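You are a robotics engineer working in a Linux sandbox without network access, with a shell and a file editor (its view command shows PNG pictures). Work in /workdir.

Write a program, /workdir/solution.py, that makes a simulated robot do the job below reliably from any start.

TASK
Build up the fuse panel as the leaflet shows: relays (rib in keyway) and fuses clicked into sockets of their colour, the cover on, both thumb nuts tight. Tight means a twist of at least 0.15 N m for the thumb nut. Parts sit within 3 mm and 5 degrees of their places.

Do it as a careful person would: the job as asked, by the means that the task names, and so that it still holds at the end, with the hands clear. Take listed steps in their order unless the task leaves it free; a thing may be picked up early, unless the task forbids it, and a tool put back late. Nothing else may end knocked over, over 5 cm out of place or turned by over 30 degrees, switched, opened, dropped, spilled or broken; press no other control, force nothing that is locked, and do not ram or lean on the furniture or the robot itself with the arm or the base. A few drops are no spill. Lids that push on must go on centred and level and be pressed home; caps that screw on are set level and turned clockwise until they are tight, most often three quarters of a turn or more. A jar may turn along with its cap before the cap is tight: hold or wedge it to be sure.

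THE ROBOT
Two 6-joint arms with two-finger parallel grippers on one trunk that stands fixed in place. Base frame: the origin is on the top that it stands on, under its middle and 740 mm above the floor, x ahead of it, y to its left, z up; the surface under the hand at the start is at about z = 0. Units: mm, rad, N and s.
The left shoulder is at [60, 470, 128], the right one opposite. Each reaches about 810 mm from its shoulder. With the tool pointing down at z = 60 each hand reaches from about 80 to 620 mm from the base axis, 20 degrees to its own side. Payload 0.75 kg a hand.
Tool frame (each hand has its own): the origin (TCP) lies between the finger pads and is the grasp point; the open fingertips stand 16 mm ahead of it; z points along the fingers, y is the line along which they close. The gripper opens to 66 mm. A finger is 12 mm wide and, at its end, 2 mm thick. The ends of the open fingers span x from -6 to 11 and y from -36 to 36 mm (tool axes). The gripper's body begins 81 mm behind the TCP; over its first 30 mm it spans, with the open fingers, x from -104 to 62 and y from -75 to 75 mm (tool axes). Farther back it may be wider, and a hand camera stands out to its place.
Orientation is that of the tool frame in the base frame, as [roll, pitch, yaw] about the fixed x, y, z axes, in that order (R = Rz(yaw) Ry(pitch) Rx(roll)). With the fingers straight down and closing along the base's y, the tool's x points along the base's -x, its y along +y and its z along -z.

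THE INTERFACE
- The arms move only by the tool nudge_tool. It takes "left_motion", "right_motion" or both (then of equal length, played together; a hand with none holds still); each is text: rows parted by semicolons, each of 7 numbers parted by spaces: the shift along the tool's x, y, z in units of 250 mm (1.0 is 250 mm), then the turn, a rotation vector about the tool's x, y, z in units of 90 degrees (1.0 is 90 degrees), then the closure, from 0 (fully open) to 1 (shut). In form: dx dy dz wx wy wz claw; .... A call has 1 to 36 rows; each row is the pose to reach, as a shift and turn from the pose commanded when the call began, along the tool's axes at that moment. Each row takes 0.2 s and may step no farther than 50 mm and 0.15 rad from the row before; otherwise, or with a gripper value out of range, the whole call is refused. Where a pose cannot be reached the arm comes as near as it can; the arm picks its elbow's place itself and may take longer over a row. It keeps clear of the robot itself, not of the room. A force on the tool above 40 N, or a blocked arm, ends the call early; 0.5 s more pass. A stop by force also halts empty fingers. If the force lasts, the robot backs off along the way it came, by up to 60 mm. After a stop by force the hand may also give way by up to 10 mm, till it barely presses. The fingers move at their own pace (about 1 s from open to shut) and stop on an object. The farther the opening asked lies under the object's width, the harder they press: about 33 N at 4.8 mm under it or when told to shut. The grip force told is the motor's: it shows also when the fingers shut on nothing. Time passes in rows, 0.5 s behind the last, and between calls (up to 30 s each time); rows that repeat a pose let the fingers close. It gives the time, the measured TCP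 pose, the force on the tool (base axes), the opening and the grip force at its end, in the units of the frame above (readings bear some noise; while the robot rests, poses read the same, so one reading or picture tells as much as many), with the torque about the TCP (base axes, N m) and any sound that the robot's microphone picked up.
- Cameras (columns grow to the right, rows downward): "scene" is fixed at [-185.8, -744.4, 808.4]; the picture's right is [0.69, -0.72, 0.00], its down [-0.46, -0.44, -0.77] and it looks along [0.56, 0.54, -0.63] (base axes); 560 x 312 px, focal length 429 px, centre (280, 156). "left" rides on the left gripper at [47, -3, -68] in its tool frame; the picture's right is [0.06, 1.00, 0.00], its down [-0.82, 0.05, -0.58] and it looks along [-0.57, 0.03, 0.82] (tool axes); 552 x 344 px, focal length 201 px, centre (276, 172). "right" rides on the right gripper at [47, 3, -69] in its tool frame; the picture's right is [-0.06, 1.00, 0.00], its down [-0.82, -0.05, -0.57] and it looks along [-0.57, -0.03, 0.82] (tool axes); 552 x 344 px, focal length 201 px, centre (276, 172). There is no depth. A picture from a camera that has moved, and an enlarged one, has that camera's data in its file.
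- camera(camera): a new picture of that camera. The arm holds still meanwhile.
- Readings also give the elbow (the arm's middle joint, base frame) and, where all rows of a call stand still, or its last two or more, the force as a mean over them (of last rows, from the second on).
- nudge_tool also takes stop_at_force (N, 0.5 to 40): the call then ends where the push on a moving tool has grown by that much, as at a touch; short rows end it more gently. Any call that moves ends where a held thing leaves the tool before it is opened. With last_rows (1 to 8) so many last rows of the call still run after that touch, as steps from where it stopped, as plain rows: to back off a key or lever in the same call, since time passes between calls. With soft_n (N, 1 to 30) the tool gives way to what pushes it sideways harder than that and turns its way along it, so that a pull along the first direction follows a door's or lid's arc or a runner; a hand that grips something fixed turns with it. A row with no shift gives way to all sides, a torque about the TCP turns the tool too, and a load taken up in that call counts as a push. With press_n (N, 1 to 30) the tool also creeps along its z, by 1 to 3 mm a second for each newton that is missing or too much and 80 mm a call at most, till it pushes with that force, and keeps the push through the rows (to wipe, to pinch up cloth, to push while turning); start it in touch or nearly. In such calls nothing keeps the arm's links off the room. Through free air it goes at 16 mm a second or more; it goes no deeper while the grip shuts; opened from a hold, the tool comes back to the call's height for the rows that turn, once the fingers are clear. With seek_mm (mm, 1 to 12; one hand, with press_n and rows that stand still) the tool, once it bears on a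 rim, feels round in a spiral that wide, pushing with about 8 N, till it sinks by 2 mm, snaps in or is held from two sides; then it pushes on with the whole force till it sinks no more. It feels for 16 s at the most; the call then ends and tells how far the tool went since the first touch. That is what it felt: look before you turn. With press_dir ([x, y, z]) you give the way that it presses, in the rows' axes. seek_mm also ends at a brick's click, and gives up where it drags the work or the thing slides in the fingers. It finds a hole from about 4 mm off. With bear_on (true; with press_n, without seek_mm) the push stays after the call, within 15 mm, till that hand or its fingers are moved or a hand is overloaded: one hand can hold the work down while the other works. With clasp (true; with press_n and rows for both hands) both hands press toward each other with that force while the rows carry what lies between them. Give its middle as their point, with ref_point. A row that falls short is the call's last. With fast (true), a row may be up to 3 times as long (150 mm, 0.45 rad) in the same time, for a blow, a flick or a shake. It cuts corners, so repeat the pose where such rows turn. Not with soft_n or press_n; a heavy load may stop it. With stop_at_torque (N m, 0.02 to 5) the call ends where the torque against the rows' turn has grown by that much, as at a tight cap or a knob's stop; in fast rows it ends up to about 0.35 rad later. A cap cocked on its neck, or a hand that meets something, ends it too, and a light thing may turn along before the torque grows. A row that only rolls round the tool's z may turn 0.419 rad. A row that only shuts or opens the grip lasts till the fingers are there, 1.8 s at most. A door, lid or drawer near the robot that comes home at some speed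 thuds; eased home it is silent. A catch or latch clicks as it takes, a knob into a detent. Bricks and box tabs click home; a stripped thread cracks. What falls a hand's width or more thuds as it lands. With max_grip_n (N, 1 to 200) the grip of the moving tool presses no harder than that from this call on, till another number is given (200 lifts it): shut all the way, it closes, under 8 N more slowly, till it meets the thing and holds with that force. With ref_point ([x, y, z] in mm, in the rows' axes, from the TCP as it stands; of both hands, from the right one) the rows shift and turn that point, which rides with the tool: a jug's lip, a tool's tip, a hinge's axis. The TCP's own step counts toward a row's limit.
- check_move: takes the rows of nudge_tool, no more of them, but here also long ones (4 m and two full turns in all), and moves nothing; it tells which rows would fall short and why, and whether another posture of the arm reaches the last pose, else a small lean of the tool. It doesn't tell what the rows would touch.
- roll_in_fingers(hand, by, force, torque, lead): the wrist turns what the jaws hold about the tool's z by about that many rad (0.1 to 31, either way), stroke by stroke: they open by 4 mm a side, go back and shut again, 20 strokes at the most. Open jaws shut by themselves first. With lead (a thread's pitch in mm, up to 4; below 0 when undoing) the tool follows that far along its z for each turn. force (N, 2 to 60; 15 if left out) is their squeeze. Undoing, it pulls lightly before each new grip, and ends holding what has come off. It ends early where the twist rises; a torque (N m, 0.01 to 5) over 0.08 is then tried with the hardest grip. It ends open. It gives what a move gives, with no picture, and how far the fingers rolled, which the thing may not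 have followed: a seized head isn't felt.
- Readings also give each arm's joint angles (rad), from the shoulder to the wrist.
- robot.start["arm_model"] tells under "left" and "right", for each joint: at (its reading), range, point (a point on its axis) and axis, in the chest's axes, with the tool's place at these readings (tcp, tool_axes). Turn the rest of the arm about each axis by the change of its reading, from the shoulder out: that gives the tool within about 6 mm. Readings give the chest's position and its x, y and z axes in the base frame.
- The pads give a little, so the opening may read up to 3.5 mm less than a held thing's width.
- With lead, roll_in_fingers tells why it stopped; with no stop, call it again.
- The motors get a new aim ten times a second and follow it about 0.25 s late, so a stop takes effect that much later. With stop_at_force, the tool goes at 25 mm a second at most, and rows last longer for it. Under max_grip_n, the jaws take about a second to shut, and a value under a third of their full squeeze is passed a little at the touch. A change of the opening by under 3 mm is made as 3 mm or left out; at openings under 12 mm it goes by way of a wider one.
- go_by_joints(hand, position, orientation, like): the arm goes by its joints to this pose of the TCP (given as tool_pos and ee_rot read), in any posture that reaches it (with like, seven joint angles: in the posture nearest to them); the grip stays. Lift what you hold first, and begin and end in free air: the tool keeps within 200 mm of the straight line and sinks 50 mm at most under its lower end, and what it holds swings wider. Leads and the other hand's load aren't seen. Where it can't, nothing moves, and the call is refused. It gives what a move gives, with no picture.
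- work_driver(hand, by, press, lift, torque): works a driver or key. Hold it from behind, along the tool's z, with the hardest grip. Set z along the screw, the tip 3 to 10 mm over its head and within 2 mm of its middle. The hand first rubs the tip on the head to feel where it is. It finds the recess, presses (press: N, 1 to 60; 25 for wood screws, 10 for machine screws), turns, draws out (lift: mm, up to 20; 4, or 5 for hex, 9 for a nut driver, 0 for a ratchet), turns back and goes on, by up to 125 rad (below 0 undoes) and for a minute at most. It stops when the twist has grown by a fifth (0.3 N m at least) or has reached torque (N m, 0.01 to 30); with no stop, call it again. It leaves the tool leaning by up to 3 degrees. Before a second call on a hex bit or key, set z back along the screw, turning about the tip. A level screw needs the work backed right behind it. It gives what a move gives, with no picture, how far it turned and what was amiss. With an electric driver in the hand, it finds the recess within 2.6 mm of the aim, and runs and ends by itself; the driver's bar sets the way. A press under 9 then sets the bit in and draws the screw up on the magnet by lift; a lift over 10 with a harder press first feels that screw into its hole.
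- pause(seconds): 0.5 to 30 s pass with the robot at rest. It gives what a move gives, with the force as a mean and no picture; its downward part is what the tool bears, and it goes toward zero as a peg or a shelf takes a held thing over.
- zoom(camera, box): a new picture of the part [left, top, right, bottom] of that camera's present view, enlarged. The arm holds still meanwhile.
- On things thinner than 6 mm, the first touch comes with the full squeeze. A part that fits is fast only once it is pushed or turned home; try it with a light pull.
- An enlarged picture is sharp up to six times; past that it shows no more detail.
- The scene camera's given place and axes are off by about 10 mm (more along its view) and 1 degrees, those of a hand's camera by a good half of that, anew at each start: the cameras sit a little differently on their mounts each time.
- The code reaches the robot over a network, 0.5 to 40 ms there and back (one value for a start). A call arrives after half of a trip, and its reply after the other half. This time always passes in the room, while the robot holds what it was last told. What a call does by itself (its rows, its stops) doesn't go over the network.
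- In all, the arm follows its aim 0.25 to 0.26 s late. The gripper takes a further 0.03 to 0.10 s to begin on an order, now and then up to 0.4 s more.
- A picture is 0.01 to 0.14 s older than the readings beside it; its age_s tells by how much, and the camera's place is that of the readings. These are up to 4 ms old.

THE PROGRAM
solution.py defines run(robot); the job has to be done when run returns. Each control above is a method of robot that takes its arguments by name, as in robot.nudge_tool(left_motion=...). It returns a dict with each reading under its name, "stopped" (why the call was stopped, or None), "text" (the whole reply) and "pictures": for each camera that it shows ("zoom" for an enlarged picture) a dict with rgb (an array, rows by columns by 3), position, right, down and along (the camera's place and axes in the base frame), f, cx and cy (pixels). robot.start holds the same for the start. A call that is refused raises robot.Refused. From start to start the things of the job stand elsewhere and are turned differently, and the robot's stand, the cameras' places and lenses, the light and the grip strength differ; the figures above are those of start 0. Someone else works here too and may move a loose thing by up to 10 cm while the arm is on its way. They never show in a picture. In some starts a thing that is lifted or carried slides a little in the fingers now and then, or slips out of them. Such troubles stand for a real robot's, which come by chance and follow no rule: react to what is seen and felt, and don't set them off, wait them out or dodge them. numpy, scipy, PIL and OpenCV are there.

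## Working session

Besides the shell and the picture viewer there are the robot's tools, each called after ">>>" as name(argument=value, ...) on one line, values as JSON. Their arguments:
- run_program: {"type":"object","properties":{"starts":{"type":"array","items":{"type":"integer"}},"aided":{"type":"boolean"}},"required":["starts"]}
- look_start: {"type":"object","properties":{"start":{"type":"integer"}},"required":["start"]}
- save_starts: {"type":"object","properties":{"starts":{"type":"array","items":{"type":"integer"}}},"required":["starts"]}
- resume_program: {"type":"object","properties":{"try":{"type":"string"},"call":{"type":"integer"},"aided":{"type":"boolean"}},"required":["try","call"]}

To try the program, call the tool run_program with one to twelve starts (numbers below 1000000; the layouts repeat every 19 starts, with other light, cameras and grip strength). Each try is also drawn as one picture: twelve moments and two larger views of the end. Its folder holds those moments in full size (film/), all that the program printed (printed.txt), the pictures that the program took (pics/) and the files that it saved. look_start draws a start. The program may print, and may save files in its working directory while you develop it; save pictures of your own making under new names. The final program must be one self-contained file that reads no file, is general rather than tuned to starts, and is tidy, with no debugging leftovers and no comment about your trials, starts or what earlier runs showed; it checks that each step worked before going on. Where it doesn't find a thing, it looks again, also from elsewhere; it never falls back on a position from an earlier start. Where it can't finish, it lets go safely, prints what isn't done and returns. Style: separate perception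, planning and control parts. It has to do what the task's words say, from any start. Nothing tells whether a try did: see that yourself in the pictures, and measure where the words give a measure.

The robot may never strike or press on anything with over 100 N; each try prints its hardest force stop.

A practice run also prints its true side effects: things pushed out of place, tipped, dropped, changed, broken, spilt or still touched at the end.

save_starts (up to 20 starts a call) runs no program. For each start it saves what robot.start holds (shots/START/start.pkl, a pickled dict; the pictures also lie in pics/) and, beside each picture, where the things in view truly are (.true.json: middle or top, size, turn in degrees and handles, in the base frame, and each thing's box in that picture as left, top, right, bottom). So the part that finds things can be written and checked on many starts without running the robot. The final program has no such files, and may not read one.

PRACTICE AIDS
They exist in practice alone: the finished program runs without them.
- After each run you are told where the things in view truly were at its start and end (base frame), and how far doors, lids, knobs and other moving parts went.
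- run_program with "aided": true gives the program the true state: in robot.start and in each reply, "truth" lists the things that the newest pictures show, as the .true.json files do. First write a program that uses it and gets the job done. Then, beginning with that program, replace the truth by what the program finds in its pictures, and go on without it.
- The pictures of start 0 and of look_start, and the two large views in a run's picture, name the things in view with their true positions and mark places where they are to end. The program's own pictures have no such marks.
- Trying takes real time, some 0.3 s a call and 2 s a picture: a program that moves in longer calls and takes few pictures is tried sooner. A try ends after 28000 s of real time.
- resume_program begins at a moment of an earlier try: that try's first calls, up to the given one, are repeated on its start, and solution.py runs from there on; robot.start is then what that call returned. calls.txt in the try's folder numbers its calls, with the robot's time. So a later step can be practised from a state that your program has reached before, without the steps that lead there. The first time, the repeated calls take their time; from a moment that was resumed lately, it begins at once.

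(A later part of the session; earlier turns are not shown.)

```bash
cd /workdir; wc -l src/*; cat src/8_job.py
```

```text
   123 src/1_geometry.py
   215 src/2_shapes.py
   357 src/3_control.py
   722 src/4_perception.py
   120 src/5_scene.py
   129 src/6_planning.py
   234 src/7_moves.py
   433 src/8_job.py
  2333 total


# ======================================================================================
# The job
# ======================================================================================

SURVEY_TARGETS = np.array([(110, 20), (330, 60), (550, 130), (590, 400), (340, 480), (330, 270), (120, 250),
                           (110, -200), (330, -200), (520, -170), (560, -480), (330, -480)])
MOST_ACTIONS, MOST_TROUBLES = 220, 45
TIGHT = 0.22


class Job:
    def __init__(self, robot):
        self.robot = robot
        self.arms = [Arm(robot, "left"), Arm(robot, "right")]
        self.calibration = Calibration(self.arms)
        self.scene = Scene()
        self.busy = None
        self.actions = self.troubles = 0
        self.doubts = []

    # ---- getting about

    def obstacles(self, arm, without=()):
        """What the arm has to keep clear of, once the other one is parked."""
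        other = self.arms[1 - self.arms.index(arm)]
        return Obstacles(self.scene.boxes(without) + arm_boxes(other.chain, other.home if other is self.busy else other.q))

    def travel(self, arm, q):
        """Take the arm to joint angles by a free route; the other arm is parked first."""
        if self.busy is not arm:
            if self.busy is not None:
                self.park(self.busy)
            self.busy = arm
        for _ in range(3):
            path = route(arm.chain, arm.q, q, self.obstacles(arm), arm.hand)
            if path is None:
                raise Trouble("no free way for the arm")
            arm.resync()
            if arm.follow(path):
                return
        raise Trouble("the arm was held up")

    def hover(self, arm, tool):
        self.travel(arm, arm.chain.joints(shifted(tool, HOVER * Z)))

    def park(self, arm):
        self.busy = arm
        self.travel(arm, arm.home)
        self.busy = None

    def look_from(self, arm, postures, clearance=25):
        """Go to the first of the postures that is clear; False if there is none."""
        obstacles, hand = self.obstacles(arm), arm.hand
        for q in postures:
            if room(arm.chain, q, obstacles, hand) >= clearance:
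                self.travel(arm, q)
                arm.wait()
                return True
        return False

    # ---- calibration

    def read_fingertips(self, arm):
        view = arm.view(apply(arm.pose, fingertip_outline(arm.width)[0]), 14, hide_fingers=False)
        fit = fit_fingertips(view)
        if fit.share > 0.8:
            self.calibration.add(arm, view, fit, of_panel=False)
        return fit.share > 0.8

    def read_labels(self, arm):
        """Fit the panel in the arm's present view and feed the calibration; False if it does not show."""
        if self.scene.panel is None:
            view = arm.view()
            guess = search_panel(view, frame(p=view.on_level(view.size * [0.5, 0.2], PANEL_HEIGHT)), 200, deg(np.arange(-24, 25, 4)))
        else:
            view = arm.view(apply(self.scene.panel, LABEL_OUTLINE[0]), 15)
            guess = search_panel(view, self.scene.panel, 60, deg(np.arange(-9, 10, 3)))
        if guess is None:
            return False
        fit = fit_labels([view], guess, (4, 3, 1.5, 1, 0.6))
        if fit.matched < 160 or fit.share < 0.5:
            return False
        self.calibration.add(arm, view, fit)
        self.scene.panel = self.calibration.panel
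        return True

    def find_panel(self):
        for x, y in ((260, -20), (260, -170), (260, 130), (160, -20), (360, -20)):
            for arm in reversed(self.arms):
                postures = viewpoints(arm, [x, y, PANEL_HEIGHT], (270, 230), -arm.sign * deg([0, 40]))
                if self.look_from(arm, postures) and self.read_labels(arm):
                    return
        raise Trouble("the panel was not found")

    def calibrate(self):
        for arm in reversed(self.arms):
            self.park(arm)
        self.find_panel()
        for arm in reversed(self.arms):
            labels, fingertips = 0, 0
            for q in calibration_postures(arm, self.scene.panel, self.obstacles(arm)):
                labels += self.look_from(arm, [q]) and self.read_labels(arm)
                if labels > 3 and fingertips < 2:
                    fingertips += self.read_fingertips(arm)
            if labels < 5:
                raise Trouble(f"the {arm.side} camera could not be calibrated")

    # ---- looking for things

    def survey(self):
        """Look the whole table over; the places looked at differ a little each time."""
        views, stray = [], np.random.default_rng(self.actions).uniform(-50, 50, 2) * (self.scene.table is not None)
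        for arm in self.arms:
            for x, y in SURVEY_TARGETS + stray:
                if (y > self.scene.panel[1, 3]) == (arm.sign > 0):
                    if self.look_from(arm, viewpoints(arm, [x, y, 0], (380, 320, 260), deg([0, 20, -20, 180]))):
                        views += arm.panorama()
        self.scene.survey(views)

    def get_bearings(self):
        self.calibrate()
        self.survey()

    def look_at(self, point, distances, headings):
        """Bring a camera over a point, if possible that of the nearer arm; returns the arm."""
        for arm in sorted(self.arms, key=lambda arm: norm(arm.chain.shoulder - point) - 120 * (arm is self.busy)):
            if self.look_from(arm, viewpoints(arm, point, distances, headings)):
                if arm.width < 20:
                    arm.grip(45)
                return arm
        raise Trouble("there is no place to look from")

    def inspect(self, point):
        """Take a close look at the things near a point, and look around if one of them has gone."""
        scene, point = self.scene, np.r_[point[:2], 10.0]
        missing = scene.missing(scene.things).total()
        arm = self.look_at(point, (190, 230, 160, 280), deg(np.arange(0, 360, 60) + 23 * self.troubles))
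        scene.update([arm.view(point, 75)], close=True)
        if scene.missing(scene.things).total() > missing:
            self.troubles += 0.5
            self.look_around(point)
        for thing in scene.things:
            thing.checked |= norm(thing.place[:2] - point[:2]) < 25

    def look_around(self, point):
        """Look for missing things in the wider surroundings of a point."""
        for heading in deg([0, 180, 90]):
            arm = self.look_at(np.r_[point[:2], 0], (350, 300, 260), heading + deg([0, 25, -25, 50, -50]))
            self.scene.update(arm.panorama())
            if not self.scene.missing(self.scene.things):
                return

    def clear_up(self, point):
        """Find out what has changed around a point."""
        self.inspect(point)
        if self.scene.missing(self.scene.things):
            self.look_around(point)

    # ---- handling loose things

    def planner(self, thing, *gone):
        return MovePlanner(thing, {arm: self.obstacles(arm, (thing, *gone)) for arm in self.arms}, self.scene)

    def approach(self, arm, thing, tool, opening):
        """Hover over a tool pose (in the thing's frame) and measure the thing anew; returns the pose to go to."""
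        self.hover(arm, thing.pose @ tool)
        arm.grip(opening)
        again = find_again(arm.view(thing.place, thing.kind.radius + 20), thing)
        if again is None:
            self.scene.failed_tools.append(thing.pose @ tool)
            self.scene.things.remove(thing)
            raise Trouble(f"the {thing} does not lie as expected", thing.place)
        turned, thing.pose = gap(again.pose, thing.pose)[1] > 1, again.pose
        if turned:
            raise Trouble(f"the rib of the {thing} is on another side")
        return thing.pose @ tool

    def take(self, move):
        thing, arm = move.thing, move.arm
        tool = self.approach(arm, thing, move.hold.tool, move.opening)
        above = shifted(tool, (thing.top - apply(tool, TIP)[2] + 6) * Z)
        arm.line(above)
        arm.settle(above, 1.2, 3)
        arm.line(tool, 10)
        if arm.settle(tool) < 3.0:
            arm.grip(0)
        if not -3.5 < arm.width - move.hold.width < 1.5:
            self.scene.failed_tools.append(tool)
            arm.grip(move.opening)
            raise Trouble(f"the fingers missed the {thing}", thing.place)
        self.scene.things.remove(thing)
        arm.load = Thing(thing.kind, thing.colour, inv(move.hold.tool))
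        arm.line(shifted(tool, HOVER * Z))

    def lay(self, arm, pose):
        """Lay the load down at a pose."""
        load, tool = arm.load, pose @ inv(arm.load.pose)
        self.hover(arm, tool)
        arm.line(shifted(tool, 7 * Z))
        arm.settle(shifted(tool, 6 * Z), 1.5, 3)
        if not arm.touching:
            arm.line(shifted(tool, 0.8 * Z), 8)
        arm.grip(arm.width + 12)
        load.pose, load.checked = pose, True
        self.scene.things.append(load)
        arm.line(shifted(tool, HOVER * Z))

    def put_away(self, arm):
        """Lay the load down on any free patch of the table, much as it is held."""
        pose = free_place(arm, self.obstacles(arm), self.scene)
        self.lay(arm, pose)
        self.scene.things[-1].checked = False

    def slide(self, thing, arm, tool, shift):
        """Drag a thing along the table with the shut fingertips on its top."""
        tool = self.approach(arm, thing, inv(thing.pose) @ tool, 30)
        arm.grip(0)
        arm.line(shifted(tool, 8 * Z))
        arm.settle(shifted(tool, 7 * Z), 1.0)
        arm.line(tool, 8)
        arm.press(arm.pose, -6 * Z)
        arm.drag(shift, -6 * Z)
        arm.relax()
        arm.rise(HOVER)
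        thing.pose = shifted(thing.pose, shift)
        self.inspect(thing.place)

    def free(self, thing):
        """Work toward a thing that the fingers cannot get at: take a neighbour away, or slide the thing out."""
        self.troubles += 1
        for other in self.scene.neighbours(thing):
            if self.planner(thing, other).takes(carrying_holds(thing)):
                if not other.checked:
                    return self.inspect(other.place)
                if move := self.planner(other).into_the_open():
                    self.take(move)
                    return self.lay(move.arm, move.goal)
        way = self.planner(thing).drag()
        if way is None:
            raise Trouble(f"the {thing} cannot be reached", thing.place)
        self.slide(thing, *way)

    # ---- fitting things to the panel

    def line_up(self, arm, seat):
        """Measure, over a seat, how the load sits in the fingers; returns the seat as this camera sees it."""
        load, scene = arm.load, self.scene
        corners = apply(inv(arm.mount @ twist(arm.mount_error)) @ load.pose, load.kind.body)
        box, views = arm.lens.box_around(corners, 14), []
        for by in ((-14, 6, HOVER), (7, -6, 34), (0, 0, 26)):
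            arm.line(shifted(seat, by) @ inv(load.pose))
            views.append(arm.picture(box))
        grip = HandFit(views, load)
        if grip.share < 0.35:
            raise Trouble(f"the {load} does not show in the fingers")
        load.pose = grip.pose
        view = arm.view(seat[:3, 3], 75)
        hidden = [Thing(load.kind, load.colour, view.tool @ load.pose)] + scene.fitted()
        view = view.without([thing.hulls(1.5)[0] for thing in hidden])
        fit = fit_labels([view], scene.panel, (3, 2, 1, 0.6), np.diag([6, 6, 10] + [4e5] * 3))
        return fit.pose @ inv(scene.panel) @ seat if fit.matched > 25 and fit.share > 0.45 else seat

    def offer(self, arm, seat, engage):
        """Bring the load over a seat and try a few times to engage it there. What cannot be lifted off again is engaged."""
        self.hover(arm, shifted(seat, 20 * Z * (arm.load.kind is COVER) - 18 * X) @ inv(arm.load.pose))
        for _ in range(3):
            if engage(Fitting(arm, self.line_up(arm, seat))) or not arm.rise(20, 4.0):
                return
            self.troubles += 0.5
        raise Trouble(f"the {arm.load} does not go into its place")

    def insert(self, move):
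        arm, socket = move.arm, move.place
        arm.heard.clear()
        self.offer(arm, move.goal, Fitting.push_in)
        socket.filled, socket.fast, socket.presses = True, arm.clicked, 0
        arm.grip(move.hold.width + 4)
        arm.rise(30)

    def press_home(self, socket):
        """Press on the part in a socket with the shut fingertips till it clicks."""
        scene = self.scene
        top = apply(scene.panel, socket.middle + (socket.kind.size[2] / 2 + socket.started) * Z)
        ways = touches(top, {arm: self.obstacles(arm) for arm in self.arms}, 0.15)
        if not ways or socket.presses == 2:
            scene.count_as_loose(socket)
            raise Trouble(f"the {socket} has to be put in again")
        _, arm, tool = min(ways, key=lambda way: way[0] + norm(way[1].chain.shoulder - top) / 60 + scene.distrust(way[2])
                           + 0.2 * abs(way[1].chain.joints(way[2]) - way[1].q).sum())
        socket.presses += 1
        arm.grip(0)
        self.travel(arm, arm.chain.joints(shifted(tool, 19 * Z)))
        depth = arm.click(tool)
        socket.fast, socket.filled = arm.clicked, arm.clicked or depth < arm.NOTHING_THERE
        arm.line(shifted(tool, 29 * Z))
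        if not socket.filled:
            raise Trouble(f"the {socket} is not in its socket", top)
        if not socket.fast:
            scene.failed_tools.append(tool)
            raise Trouble(f"the {socket} did not click")

    def put_cover_on(self, move):
        self.offer(move.arm, move.goal, Fitting.lower_onto_studs)
        move.place.filled = move.place.fast = True
        move.arm.grip(move.hold.width + 20)
        move.arm.rise(HOVER)

    def screw_on(self, move):
        arm, grip = move.arm, move.arm.load.pose
        wound_back = lambda seat: abs(arm.chain.joints(seat @ inv(grip))[5] + 2.55)
        seat = min(move.place.seats(self.scene.panel), key=wound_back)
        try:
            self.offer(arm, shifted(seat, move.place.started * Z), Fitting.start_thread)
        finally:
            move.place.filled = arm.load is None  # a nut that has left the fingers may sit on the stud
        move.place.filled = True
        self.run_down(arm, move.place)

    def run_down(self, arm, place):
        """Turn the nut between the fingers until it is tight; the hand goes back over the stud after each few strokes."""
        over = shifted(place.seats(self.scene.panel)[0], 3.5 * Z) @ FITTING_HOLDS[NUT][0].tool
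        for _ in range(8):
            place.fast = arm.screw() and arm.withstands(TIGHT)
            arm.grip(38)
            if place.fast:
                break
            goal = arm.chain.tool(np.r_[arm.chain.joints(over)[:5], arm.q[5]])
            arm.resync()
            arm.line(goal, 10)
            arm.settle(goal, 1.2, 3)
        arm.rise(HOVER)
        if not place.fast:
            raise Trouble(f"the {place} is not tight yet")

    def tighten(self, place):
        """Take hold of a nut that sits loose on its stud, and turn it tight."""
        nut = Thing(NUT, place.colour, shifted(place.seats(self.scene.panel)[0], 3.5 * Z))
        move = cheapest(self.planner(nut).takes(FITTING_HOLDS[NUT]))
        if move is None:
            raise Trouble(f"the {place} cannot be reached")
        arm, tool = move.arm, nut.pose @ move.hold.tool
        self.hover(arm, tool)
        arm.grip(move.opening)
        arm.line(tool, 10)
        arm.settle(tool)
        arm.grip(0)
        if arm.width < 15:
            place.filled = False
            arm.grip(move.opening)
            raise Trouble(f"the {place} is not on its stud", nut.place)
        self.run_down(arm, place)

    # ---- what to do next

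    def effort(self, thing, places):
        planner = self.planner(thing)
        move = planner.straight_in([place for place in places if place.suits(thing)])
        if move:
            return move.cost - thing.checked
        return 20 + min([take.cost for take in planner.takes(carrying_holds(thing))], default=20) - thing.checked

    def fetch(self, places):
        """Bring the handiest thing one move nearer to one of the places."""
        things = [thing for thing in self.scene.things if any(place.suits(thing) for place in places)]
        if not things:
            self.troubles += 6
            return self.survey()
        thing = min(things, key=lambda thing: self.effort(thing, places))
        if not thing.checked:
            return self.inspect(thing.place)
        planner, places = self.planner(thing), [place for place in places if place.suits(thing)]
        move = planner.best_move(places)
        if move is None:
            return self.free(thing)
        self.take(move)
        if move.place is None:
            return self.lay(move.arm, move.goal)
        {COVER: self.put_cover_on, NUT: self.screw_on}.get(thing.kind, self.insert)(move)

    def advance(self, step):
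        """Do the next thing toward a step of the leaflet."""
        loose = [place for place in step if place.filled and not place.fast]
        if self.busy and self.busy.load:
            self.put_away(self.busy)
        elif self.doubts:
            self.clear_up(self.doubts.pop())
        elif loose:
            (self.tighten if loose[0].kind is NUT else self.press_home)(loose[0])
        else:
            self.fetch([place for place in step if not place.filled])

    def attempt(self, action, *arguments):
        """Carry out an action; after a trouble, get the hand clear and note where things may have changed."""
        while True:
            try:
                return action(*arguments)
            except Trouble as trouble:
                print(f"Trouble: {trouble}.")
                self.troubles += 1
                if trouble.place is not None:
                    self.doubts.append(trouble.place)
                if self.busy is None or action == self.busy.rise:
                    return
                action, arguments = self.busy.rise, [HOVER]

    def build(self):
        """Go through the leaflet's steps in their order, as far as possible."""
        for step in self.scene.steps:
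            while not all(place.fast for place in step):
                if self.troubles > MOST_TROUBLES or self.actions > MOST_ACTIONS:
                    return
                self.actions += 1
                self.attempt(self.advance, step)

    def finish(self):
        """Let go, take the hands clear, and tell what is left to do."""
        if self.busy and self.busy.load:
            self.attempt(self.put_away, self.busy)
        if self.busy:
            self.attempt(self.park, self.busy)
        left = [str(place) for place in self.scene.places if not place.fast]
        print("Not done: " + "; ".join(left) + "." if left else "The fuse panel is built up.")


def run(robot):
    job = Job(robot)
    while job.scene.table is None and job.troubles < 3:
        job.attempt(job.get_bearings)
    if job.scene.table is not None:
        job.build()
    job.finish()
```

```bash
cd /workdir; grep -v -E "settle|press [0-9]" runs/035_start53/log.txt | cut -c1-200 | awk '$1>=701' | head -220
```

```text
701 == advance sim 937 wall 739
707   update 0.9s ['yef 0.94 [442  99   5]'] missing []
707 == advance sim 950 wall 751
707  take yellow fuse [442.  99.   5.] left cost 1.0 open 43 tilt 43 -> yellow fuse in row 2, place 5 from the right
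711   hover 0.84 dz -1.4 [ 1.4 -0.3 -0.4] [-0.4 -0.2 -0. ]
717    shut 27.9
718   width 27.9
726   hand 0.74 [ 1.4 -0.3 -0.5] [ 0.  -0.6  0. ]
727   labels 129 0.84 [-0.4 -0.8 -0.1] [-0. -0. -0.]
739   push_in True [ 0.3 -0.6  5.1] [-0.2  0.5 -0.2] z0 56.4
741   FITTED yellow fuse in row 2, place 5 from the right False
741 == advance sim 991 wall 780
742    shut 0.0
750    heard snap nudge_tool
751   click True left lean 0.0 off [ 0.1  0.1 -6.9]
752 == advance sim 1007 wall 791
757   update 1.8s ['grf 0.77 [146 122  23]'] missing ['green fuse']
762   update 3.0s ['yef 0.86 [158  32   4]', 'grf 0.75 [421 274   4]', 'grf 0.56 [145 122  11]'] missing ['orange fuse', 'green fuse']
767   update 3.8s ['blf 0.90 [ 37 238   4]', 'yef 0.88 [158  32   4]', 'ref 0.79 [ 424 -103    4]', 'dat 0.72 [ 364 -217   10]', 'orf 0.71 [71 32  4]', 'grf 0.62 [146 122  11]', 'yef 0.48 [299 109   4
772   update 2.8s ['yef 0.89 [158  31   4]', 'whr 0.64 [140 156  14]', 'grf 0.63 [147 121  11]', 'blf 0.60 [ 37 237   5]'] missing ['orange fuse', 'green fuse']
772 == advance sim 1034 wall 818
776   update 0.5s ['grf 0.63 [147 121  11]'] missing ['orange fuse', 'green fuse']
776 == advance sim 1046 wall 829
776  slide green fuse [147. 121.  11.] left [14. 14.  0.] tilt 0.0
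780   hover NONE
780   TROUBLE the green fuse does not lie as expected [147.02 121.09  10.85]
781 == advance sim 1059 wall 841
785   update 4.5s ['grf 0.79 [146 122  23]'] missing ['orange fuse', 'green fuse']
790   update 2.8s ['grf 0.76 [421 274   4]', 'yef 0.67 [159  32   4]', 'whr 0.62 [143 162  14]', 'grf 0.60 [146 122  11]'] missing ['orange fuse', 'green fuse']
795   update 2.7s ['blf 0.91 [ 37 238   4]', 'yef 0.83 [158  32   4]', 'ref 0.80 [ 424 -102    4]', 'orf 0.75 [71 32  4]', 'dat 0.72 [ 364 -217   10]', 'grf 0.66 [147 122  11]', 'yef 0.51 [299 110   4
800   update 2.6s ['yef 0.88 [158  31   4]', 'blf 0.69 [ 37 238   5]', 'whr 0.65 [143 159  14]', 'grf 0.60 [147 121  11]'] missing ['orange fuse', 'green fuse']
800 == advance sim 1083 wall 866
800  take orange fuse [439. 163.   5.] left cost 0.5 open 43 tilt 0 -> [410.  40.   4.]
804   hover 0.86 dz -2.1 [ 2.1 -0.6  1.2] [-0. -0.  0.]
810    shut 27.9
811   width 27.9
820 == advance sim 1121 wall 893
820  take orange fuse [410.  40.   4.] left cost 0.7 open 43 tilt 49 -> orange fuse in row 2, place 2 from the right
824   hover 0.75 dz -1.4 [ 1.4 -0.  -0.8] [ 0.1 -0.1  0. ]
829    shut 27.9
830   width 27.9
838   hand 0.85 [ 2.3 -0.3 -1.6] [ 0.  -2.1  0. ]
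839   labels 142 0.86 [-1.3 -0.3 -0.7] [-0.1  0.   0.1]
850   push_in True [0.3 0.6 5.2] [ 0.2 -0.1  0. ] z0 58.9
852   FITTED orange fuse in row 2, place 2 from the right False
852 == advance sim 1162 wall 923
853    shut 0.0
865    heard snap nudge_tool
866   click True right lean 0.0 off [ 0.6 -0.5 -6.6]
867 == advance sim 1185 wall 935
873   update 2.7s ['grf 0.82 [146 122  23]', 'whr 0.63 [149 163  14]', 'whr 0.63 [182 168  14]'] missing ['green fuse', 'orange fuse']
873 == advance sim 1196 wall 945
873  take green fuse [146. 122.  23.] right cost 0.4 open 23 tilt 15 -> green fuse in row 2, place 6 from the right
879   hover 0.80 dz 0.0 [-3.3 10.5  0. ] [ 0.   0.1 -0.3]
889    shut 7.9
890   width 8.1
898   hand 0.38 [0.  2.9 1.9] [2.8 0.  0. ]
899   labels 91 0.93 [-1.   0.5 -0. ] [-0.   0.   0.1]
902    STOP nudge_tool stopped in row 3 (right hand): the arm was blocked; the commanded pose is now the measured one
909    STOP nudge_tool stopped in row 4 (right hand): the arm was blocked; the commanded pose is now the measured one
918   push_in False [-35.8  11.1  13.2] [-0.3  1.2  4.2] z0 61.7
925   hand 0.54 [0.4 3.6 5.8] [-11.4   0.    0. ]
926   labels 108 0.81 [-1.2 -0.1 -0.2] [-0.  -0.   0.1]
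950   push_in True [ 0.7 -3.2  6.8] [-0.8  1.5 -2.8] z0 54.1
952   FITTED green fuse in row 2, place 6 from the right False
952 == advance sim 1302 wall 1037
953    shut 0.0
966    STOP nudge_tool stopped in row 2 (left hand): the force on the tool passed its limit at 40 N (the readings are from after the stop); the commanded pose is now the mea
967   click False left lean 0.0 off [-0.9 -0.3  6.7]
968   TROUBLE the green fuse in row 2, place 6 from the right did not click
969 == advance sim 1327 wall 1052
970    shut 0.0
980    STOP nudge_tool stopped in row 2 (left hand): the force on the tool passed its limit at 40 N (the readings are from after the stop); the commanded pose is now the mea
981    STOP nudge_tool stopped in row 14 (left hand): the force on the tool passed its limit at 42 N (the readings are from after the stop); the commanded pose is now the me
982   click False left lean 0.0 off [-0.4  0.2  6.7]
983   TROUBLE the green fuse in row 2, place 6 from the right did not click
984 == advance sim 1345 wall 1065
984   TROUBLE the green fuse in row 2, place 6 from the right has to be put in again
985 == advance sim 1347 wall 1066
985  take green fuse [260.  45.  48.] right cost 0.4 open 23 tilt 15 -> green fuse in row 2, place 6 from the right
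991   hover NONE
991   TROUBLE the green fuse does not lie as expected [260.12  45.48  47.65]
992 == advance sim 1362 wall 1075
996   update 4.3s ['whr 0.62 [265 116  14]', 'yef 0.54 [297 110   5]'] missing ['green fuse', 'orange fuse']
1001   update 5.1s ['yef 0.85 [156  32   4]', 'dat 0.63 [ 132 -149   10]', 'grf 0.84 [259  43  49]'] missing ['blue fuse', 'yellow fuse', 'green fuse', 'orange fuse']
1006   update 9.4s ['yef 0.86 [156  31   4]', 'blf 0.85 [ 37 236   4]', 'ref 0.83 [ 423 -103    4]', 'orf 0.81 [70 31  5]', 'grf 0.77 [111 184   4]', 'dat 0.61 [ 363 -217   10]', 'grf 0.84 [259  43  4
1011   update 3.8s ['yef 0.90 [157  32   4]', 'blf 0.89 [180 -89   5]', 'dat 0.78 [ 133 -149   10]', 'grf 0.77 [420 276   5]', 'yef 0.46 [298 110   5]', 'grf 0.45 [257  44  43]'] missing []
1011 == advance sim 1402 wall 1117
1018   update 2.3s ['grf 0.92 [113 184   5]', 'whr 0.63 [167 133  14]', 'whr 0.62 [177 170  14]'] missing []
1018 == advance sim 1419 wall 1128
1022   update 2.0s ['grf 0.82 [261  42  49]', 'yef 0.49 [157  31   4]'] missing []
1022 == advance sim 1426 wall 1135
1022  take green fuse [261.  42.  49.] right cost 0.5 open 23 tilt 28 -> green fuse in row 2, place 6 from the right
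1028   hover 0.62 dz 0.0 [-1.7 -3.2  0. ] [-0.  -0.  -1.5]
1034    shut 7.9
1035   width 7.9
1043   hand 0.71 [-0.3  2.5  4.3] [35.6  0.   0. ]
1044   labels 45 0.78 [-0.6  0.1  0. ] [-0. -0.  0.]
1050   push_in True [-1.   0.4  5.1] [-0.2  0.1  0.1] z0 60.3
1052   FITTED green fuse in row 2, place 6 from the right False
1052 == advance sim 1464 wall 1162
1053    shut 0.0
1065    heard snap nudge_tool
1066   click True left lean 0.0 off [-0.3  0.5 -6.4]
1067 == advance sim 1490 wall 1176
1072   update 3.0s ['yef 0.95 [158  32   5]', 'whr 0.63 [207 117  14]', 'whr 0.63 [174 117  14]'] missing []
1072 == advance sim 1496 wall 1185
1072  take yellow fuse [158.  32.   5.] right cost 0.8 open 43 tilt 20 -> [410.  40.   4.]
1078   hover 0.90 dz 0.8 [-0.8 -0.6 -2.5] [-0.2  0.1  0. ]
1085    shut 27.9
1086   width 27.9
1093 == advance sim 1543 wall 1216
1093  take yellow fuse [410.  40.   4.] left cost 0.9 open 43 tilt 49 -> yellow fuse in row 2, place 3 from the right
1099   hover 0.82 dz -1.4 [ 1.4 -1.5 -1.2] [-0.2 -0.1 -0. ]
1102    shut 27.9
1103   width 27.9
1111   hand 0.77 [-0.4 -0.3 -1.6] [0.  0.4 0. ]
1112   labels 164 0.85 [-0.9 -0.3 -0.5] [-0.1  0.   0. ]
1119   push_in True [-0.5 -0.8  4.5] [ 0.   0.  -0.2] z0 58.3
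1121   FITTED yellow fuse in row 2, place 3 from the right False
1121 == advance sim 1584 wall 1243
1122    shut 0.0
1134    heard snap nudge_tool
1135   click True right lean 0.0 off [ 0.3 -0.2 -6.8]
1136 == advance sim 1609 wall 1260
1142   update 0.8s ['blf 0.95 [ 38 237   5]'] missing []
1142 == advance sim 1619 wall 1265
1142  take blue fuse [ 38. 237.   5.] left cost 0.9 open 43 tilt 0 -> [ 90. -80.   4.]
1146   hover 0.95 dz 1.6 [-1.6  0.2  0.5] [-0.1 -0.   0. ]
1154    shut 27.9
1155   width 27.9
1164 == advance sim 1647 wall 1285
1164  take blue fuse [ 90. -80.   4.] right cost 0.9 open 43 tilt 49 -> blue fuse in row 2, place 1 from the right
1170   hover 0.83 dz -1.0 [ 1.  -1.3  1.9] [ 0.2 -0.3  0.2]
1177    shut 27.9
1178   width 27.9
1186   hand 0.85 [-0.2  0.3 -0. ] [0. 0. 0.]
1187   labels 146 0.86 [ 0.  -0.   0.5] [-0.   0.   0.1]
1193   push_in True [0.3 0.2 5.1] [0.3 0.6 0.1] z0 57.8
1195   FITTED blue fuse in row 2, place 1 from the right False
1195 == advance sim 1688 wall 1312
1196    shut 0.0
1210    heard snap nudge_tool
1210    STOP nudge_tool stopped in row 1 (right hand): the force on the tool passed its limit at 40 N (the readings are from after the stop); the commanded pose is now the me
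1210   click True right lean 0.0 off [-1.7 -0.4 -6.6]
1211 == advance sim 1706 wall 1323
1211  take green fuse [113. 184.   5.] left cost 0.5 open 43 tilt 0 -> [410.  40.   4.]
1217   hover 0.92 dz 0.5 [-0.5  0.2 -0. ] [0.1 0.  0. ]
1222    shut 27.9
1223   width 27.9
1232 == advance sim 1741 wall 1349
1232  take green fuse [410.  40.   4.] left cost 0.6 open 43 tilt 49 -> green fuse in row 3, place 3 from the right
1236   hover 0.52 dz -0.0 [0.  2.1 1.2] [ 0.3 -0.   0.1]
1241    shut 27.8
1242   width 27.8
1250   hand 0.65 [ 1.5 -0.2 -5.6] [ 0.  -0.6  0. ]
1251   labels 214 0.92 [-0.9 -0.  -0.4] [-0.1  0.   0.1]
1263   push_in True [-0.3 -0.6  1.4] [ 0.1  0.3 -0.3] z0 62.7
1265   FITTED green fuse in row 3, place 3 from the right False
1265 == advance sim 1783 wall 1381
1266    shut 0.0
1275    heard snap nudge_tool
1276   click True right lean 0.0 off [ 0.5 -0.1 -7. ]
1277 == advance sim 1804 wall 1393
1282   update 1.0s ['ref 0.91 [ 424 -100    4]'] missing []
1282 == advance sim 1812 wall 1399
1282  take red fuse [ 424. -100.    4.] right cost 0.7 open 43 tilt 0 -> [ 430. -140.    4.]
1286   hover 0.91 dz -0.0 [ 0.   0.2 -1.1] [-0.1  0.  -0. ]
1289    shut 27.9
1290   width 27.9
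1297 == advance sim 1845 wall 1424
1297  take red fuse [ 430. -140.    4.] right cost 0.8 open 43 tilt 49 -> red fuse in row 3, place 2 from the right
1302   hover 0.87 dz -0.6 [0.6 0.4 1. ] [ 0.3 -0.4  0.1]
1309    shut 27.9
1310   width 27.9
1318   hand 0.84 [-0.3  0.3  0.7] [0.  0.3 0. ]
1319   labels 254 0.92 [-0.2 -0.1  0.4] [-0.  -0.   0.2]
1327   push_in True [-0.3  0.4  4.9] [0.4 0.7 0.3] z0 56.9
1329   FITTED red fuse in row 3, place 2 from the right False
1329 == advance sim 1885 wall 1451
1330    shut 0.0
1341    heard snap nudge_tool
1342   click True right lean 0.0 off [ 0.1 -0.1 -6.1]
1343 == advance sim 1902 wall 1463
1348   update 1.0s ['orf 0.93 [70 31  5]'] missing []
1348 == advance sim 1911 wall 1469
1348  take orange fuse [70. 31.  5.] left cost 1.6 open 43 tilt 38 -> [430. 100.   4.]
1354   hover 0.94 dz 0.6 [-0.6 -0.4 -1.9] [ 0.4 -0.1 -0. ]
1364    shut 27.9
1365   width 27.9
1372 == advance sim 1948 wall 1493
1372  take orange fuse [430. 100.   4.] right cost 0.8 open 43 tilt 43 -> orange fuse in row 3, place 6 from the right
1378   hover 0.89 dz -0.1 [ 0.1 -2.5 -2.6] [ 0.5  0.1 -0.1]
1386    shut 27.9
1387   width 27.9
1395   hand 0.69 [-0.5 -0.3  0.4] [ 0. -1.  0.]
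1396   labels 109 0.86 [-0.5  0.5 -0.5] [-0. -0.  0.]
1409   push_in True [ 0.1 -0.1  4.3] [-0.5  0.3  0.6] z0 59.6
1411   FITTED orange fuse in row 3, place 6 from the right False
1411 == advance sim 1995 wall 1524
1412    shut 0.0
1422    heard snap nudge_tool
1423   click True left lean 0.0 off [ 1.2 -1.  -5.9]
1424 == advance sim 2017 wall 1537
1429   update 0.5s ['grf 0.89 [423 274   5]'] missing []
1429 == advance sim 2024 wall 1542
1429  take green fuse [423. 274.   5.] left cost 1.2 open 43 tilt 20 -> [430. 100.   4.]
1433   hover 0.81 dz -3.0 [ 3.  -0.2 -0. ] [-0.3 -0.   0. ]
1438    shut 27.9
1439   width 27.9
1445 == advance sim 2046 wall 1558
1445  take green fuse [430. 100.   4.] right cost 0.9 open 43 tilt 49 -> green fuse in row 3, place 1 from the right
1449    SHORT nudge_tool
1449   TROUBLE the robot refused a move (it found no way there; nothing moved)
1450    SHORT nudge_tool
1454   hover 0.88 dz -0.5 [ 0.5 -4.8 -4.7] [ 0.8 -0.6  0.1]
1462    shut 27.9
1463   width 27.9
1471   hand 0.82 [-0.   0.3 -0.4] [0. 0. 0.]
1472   labels 211 0.93 [-0.  -0.   0.5] [-0.  -0.   0.2]
```

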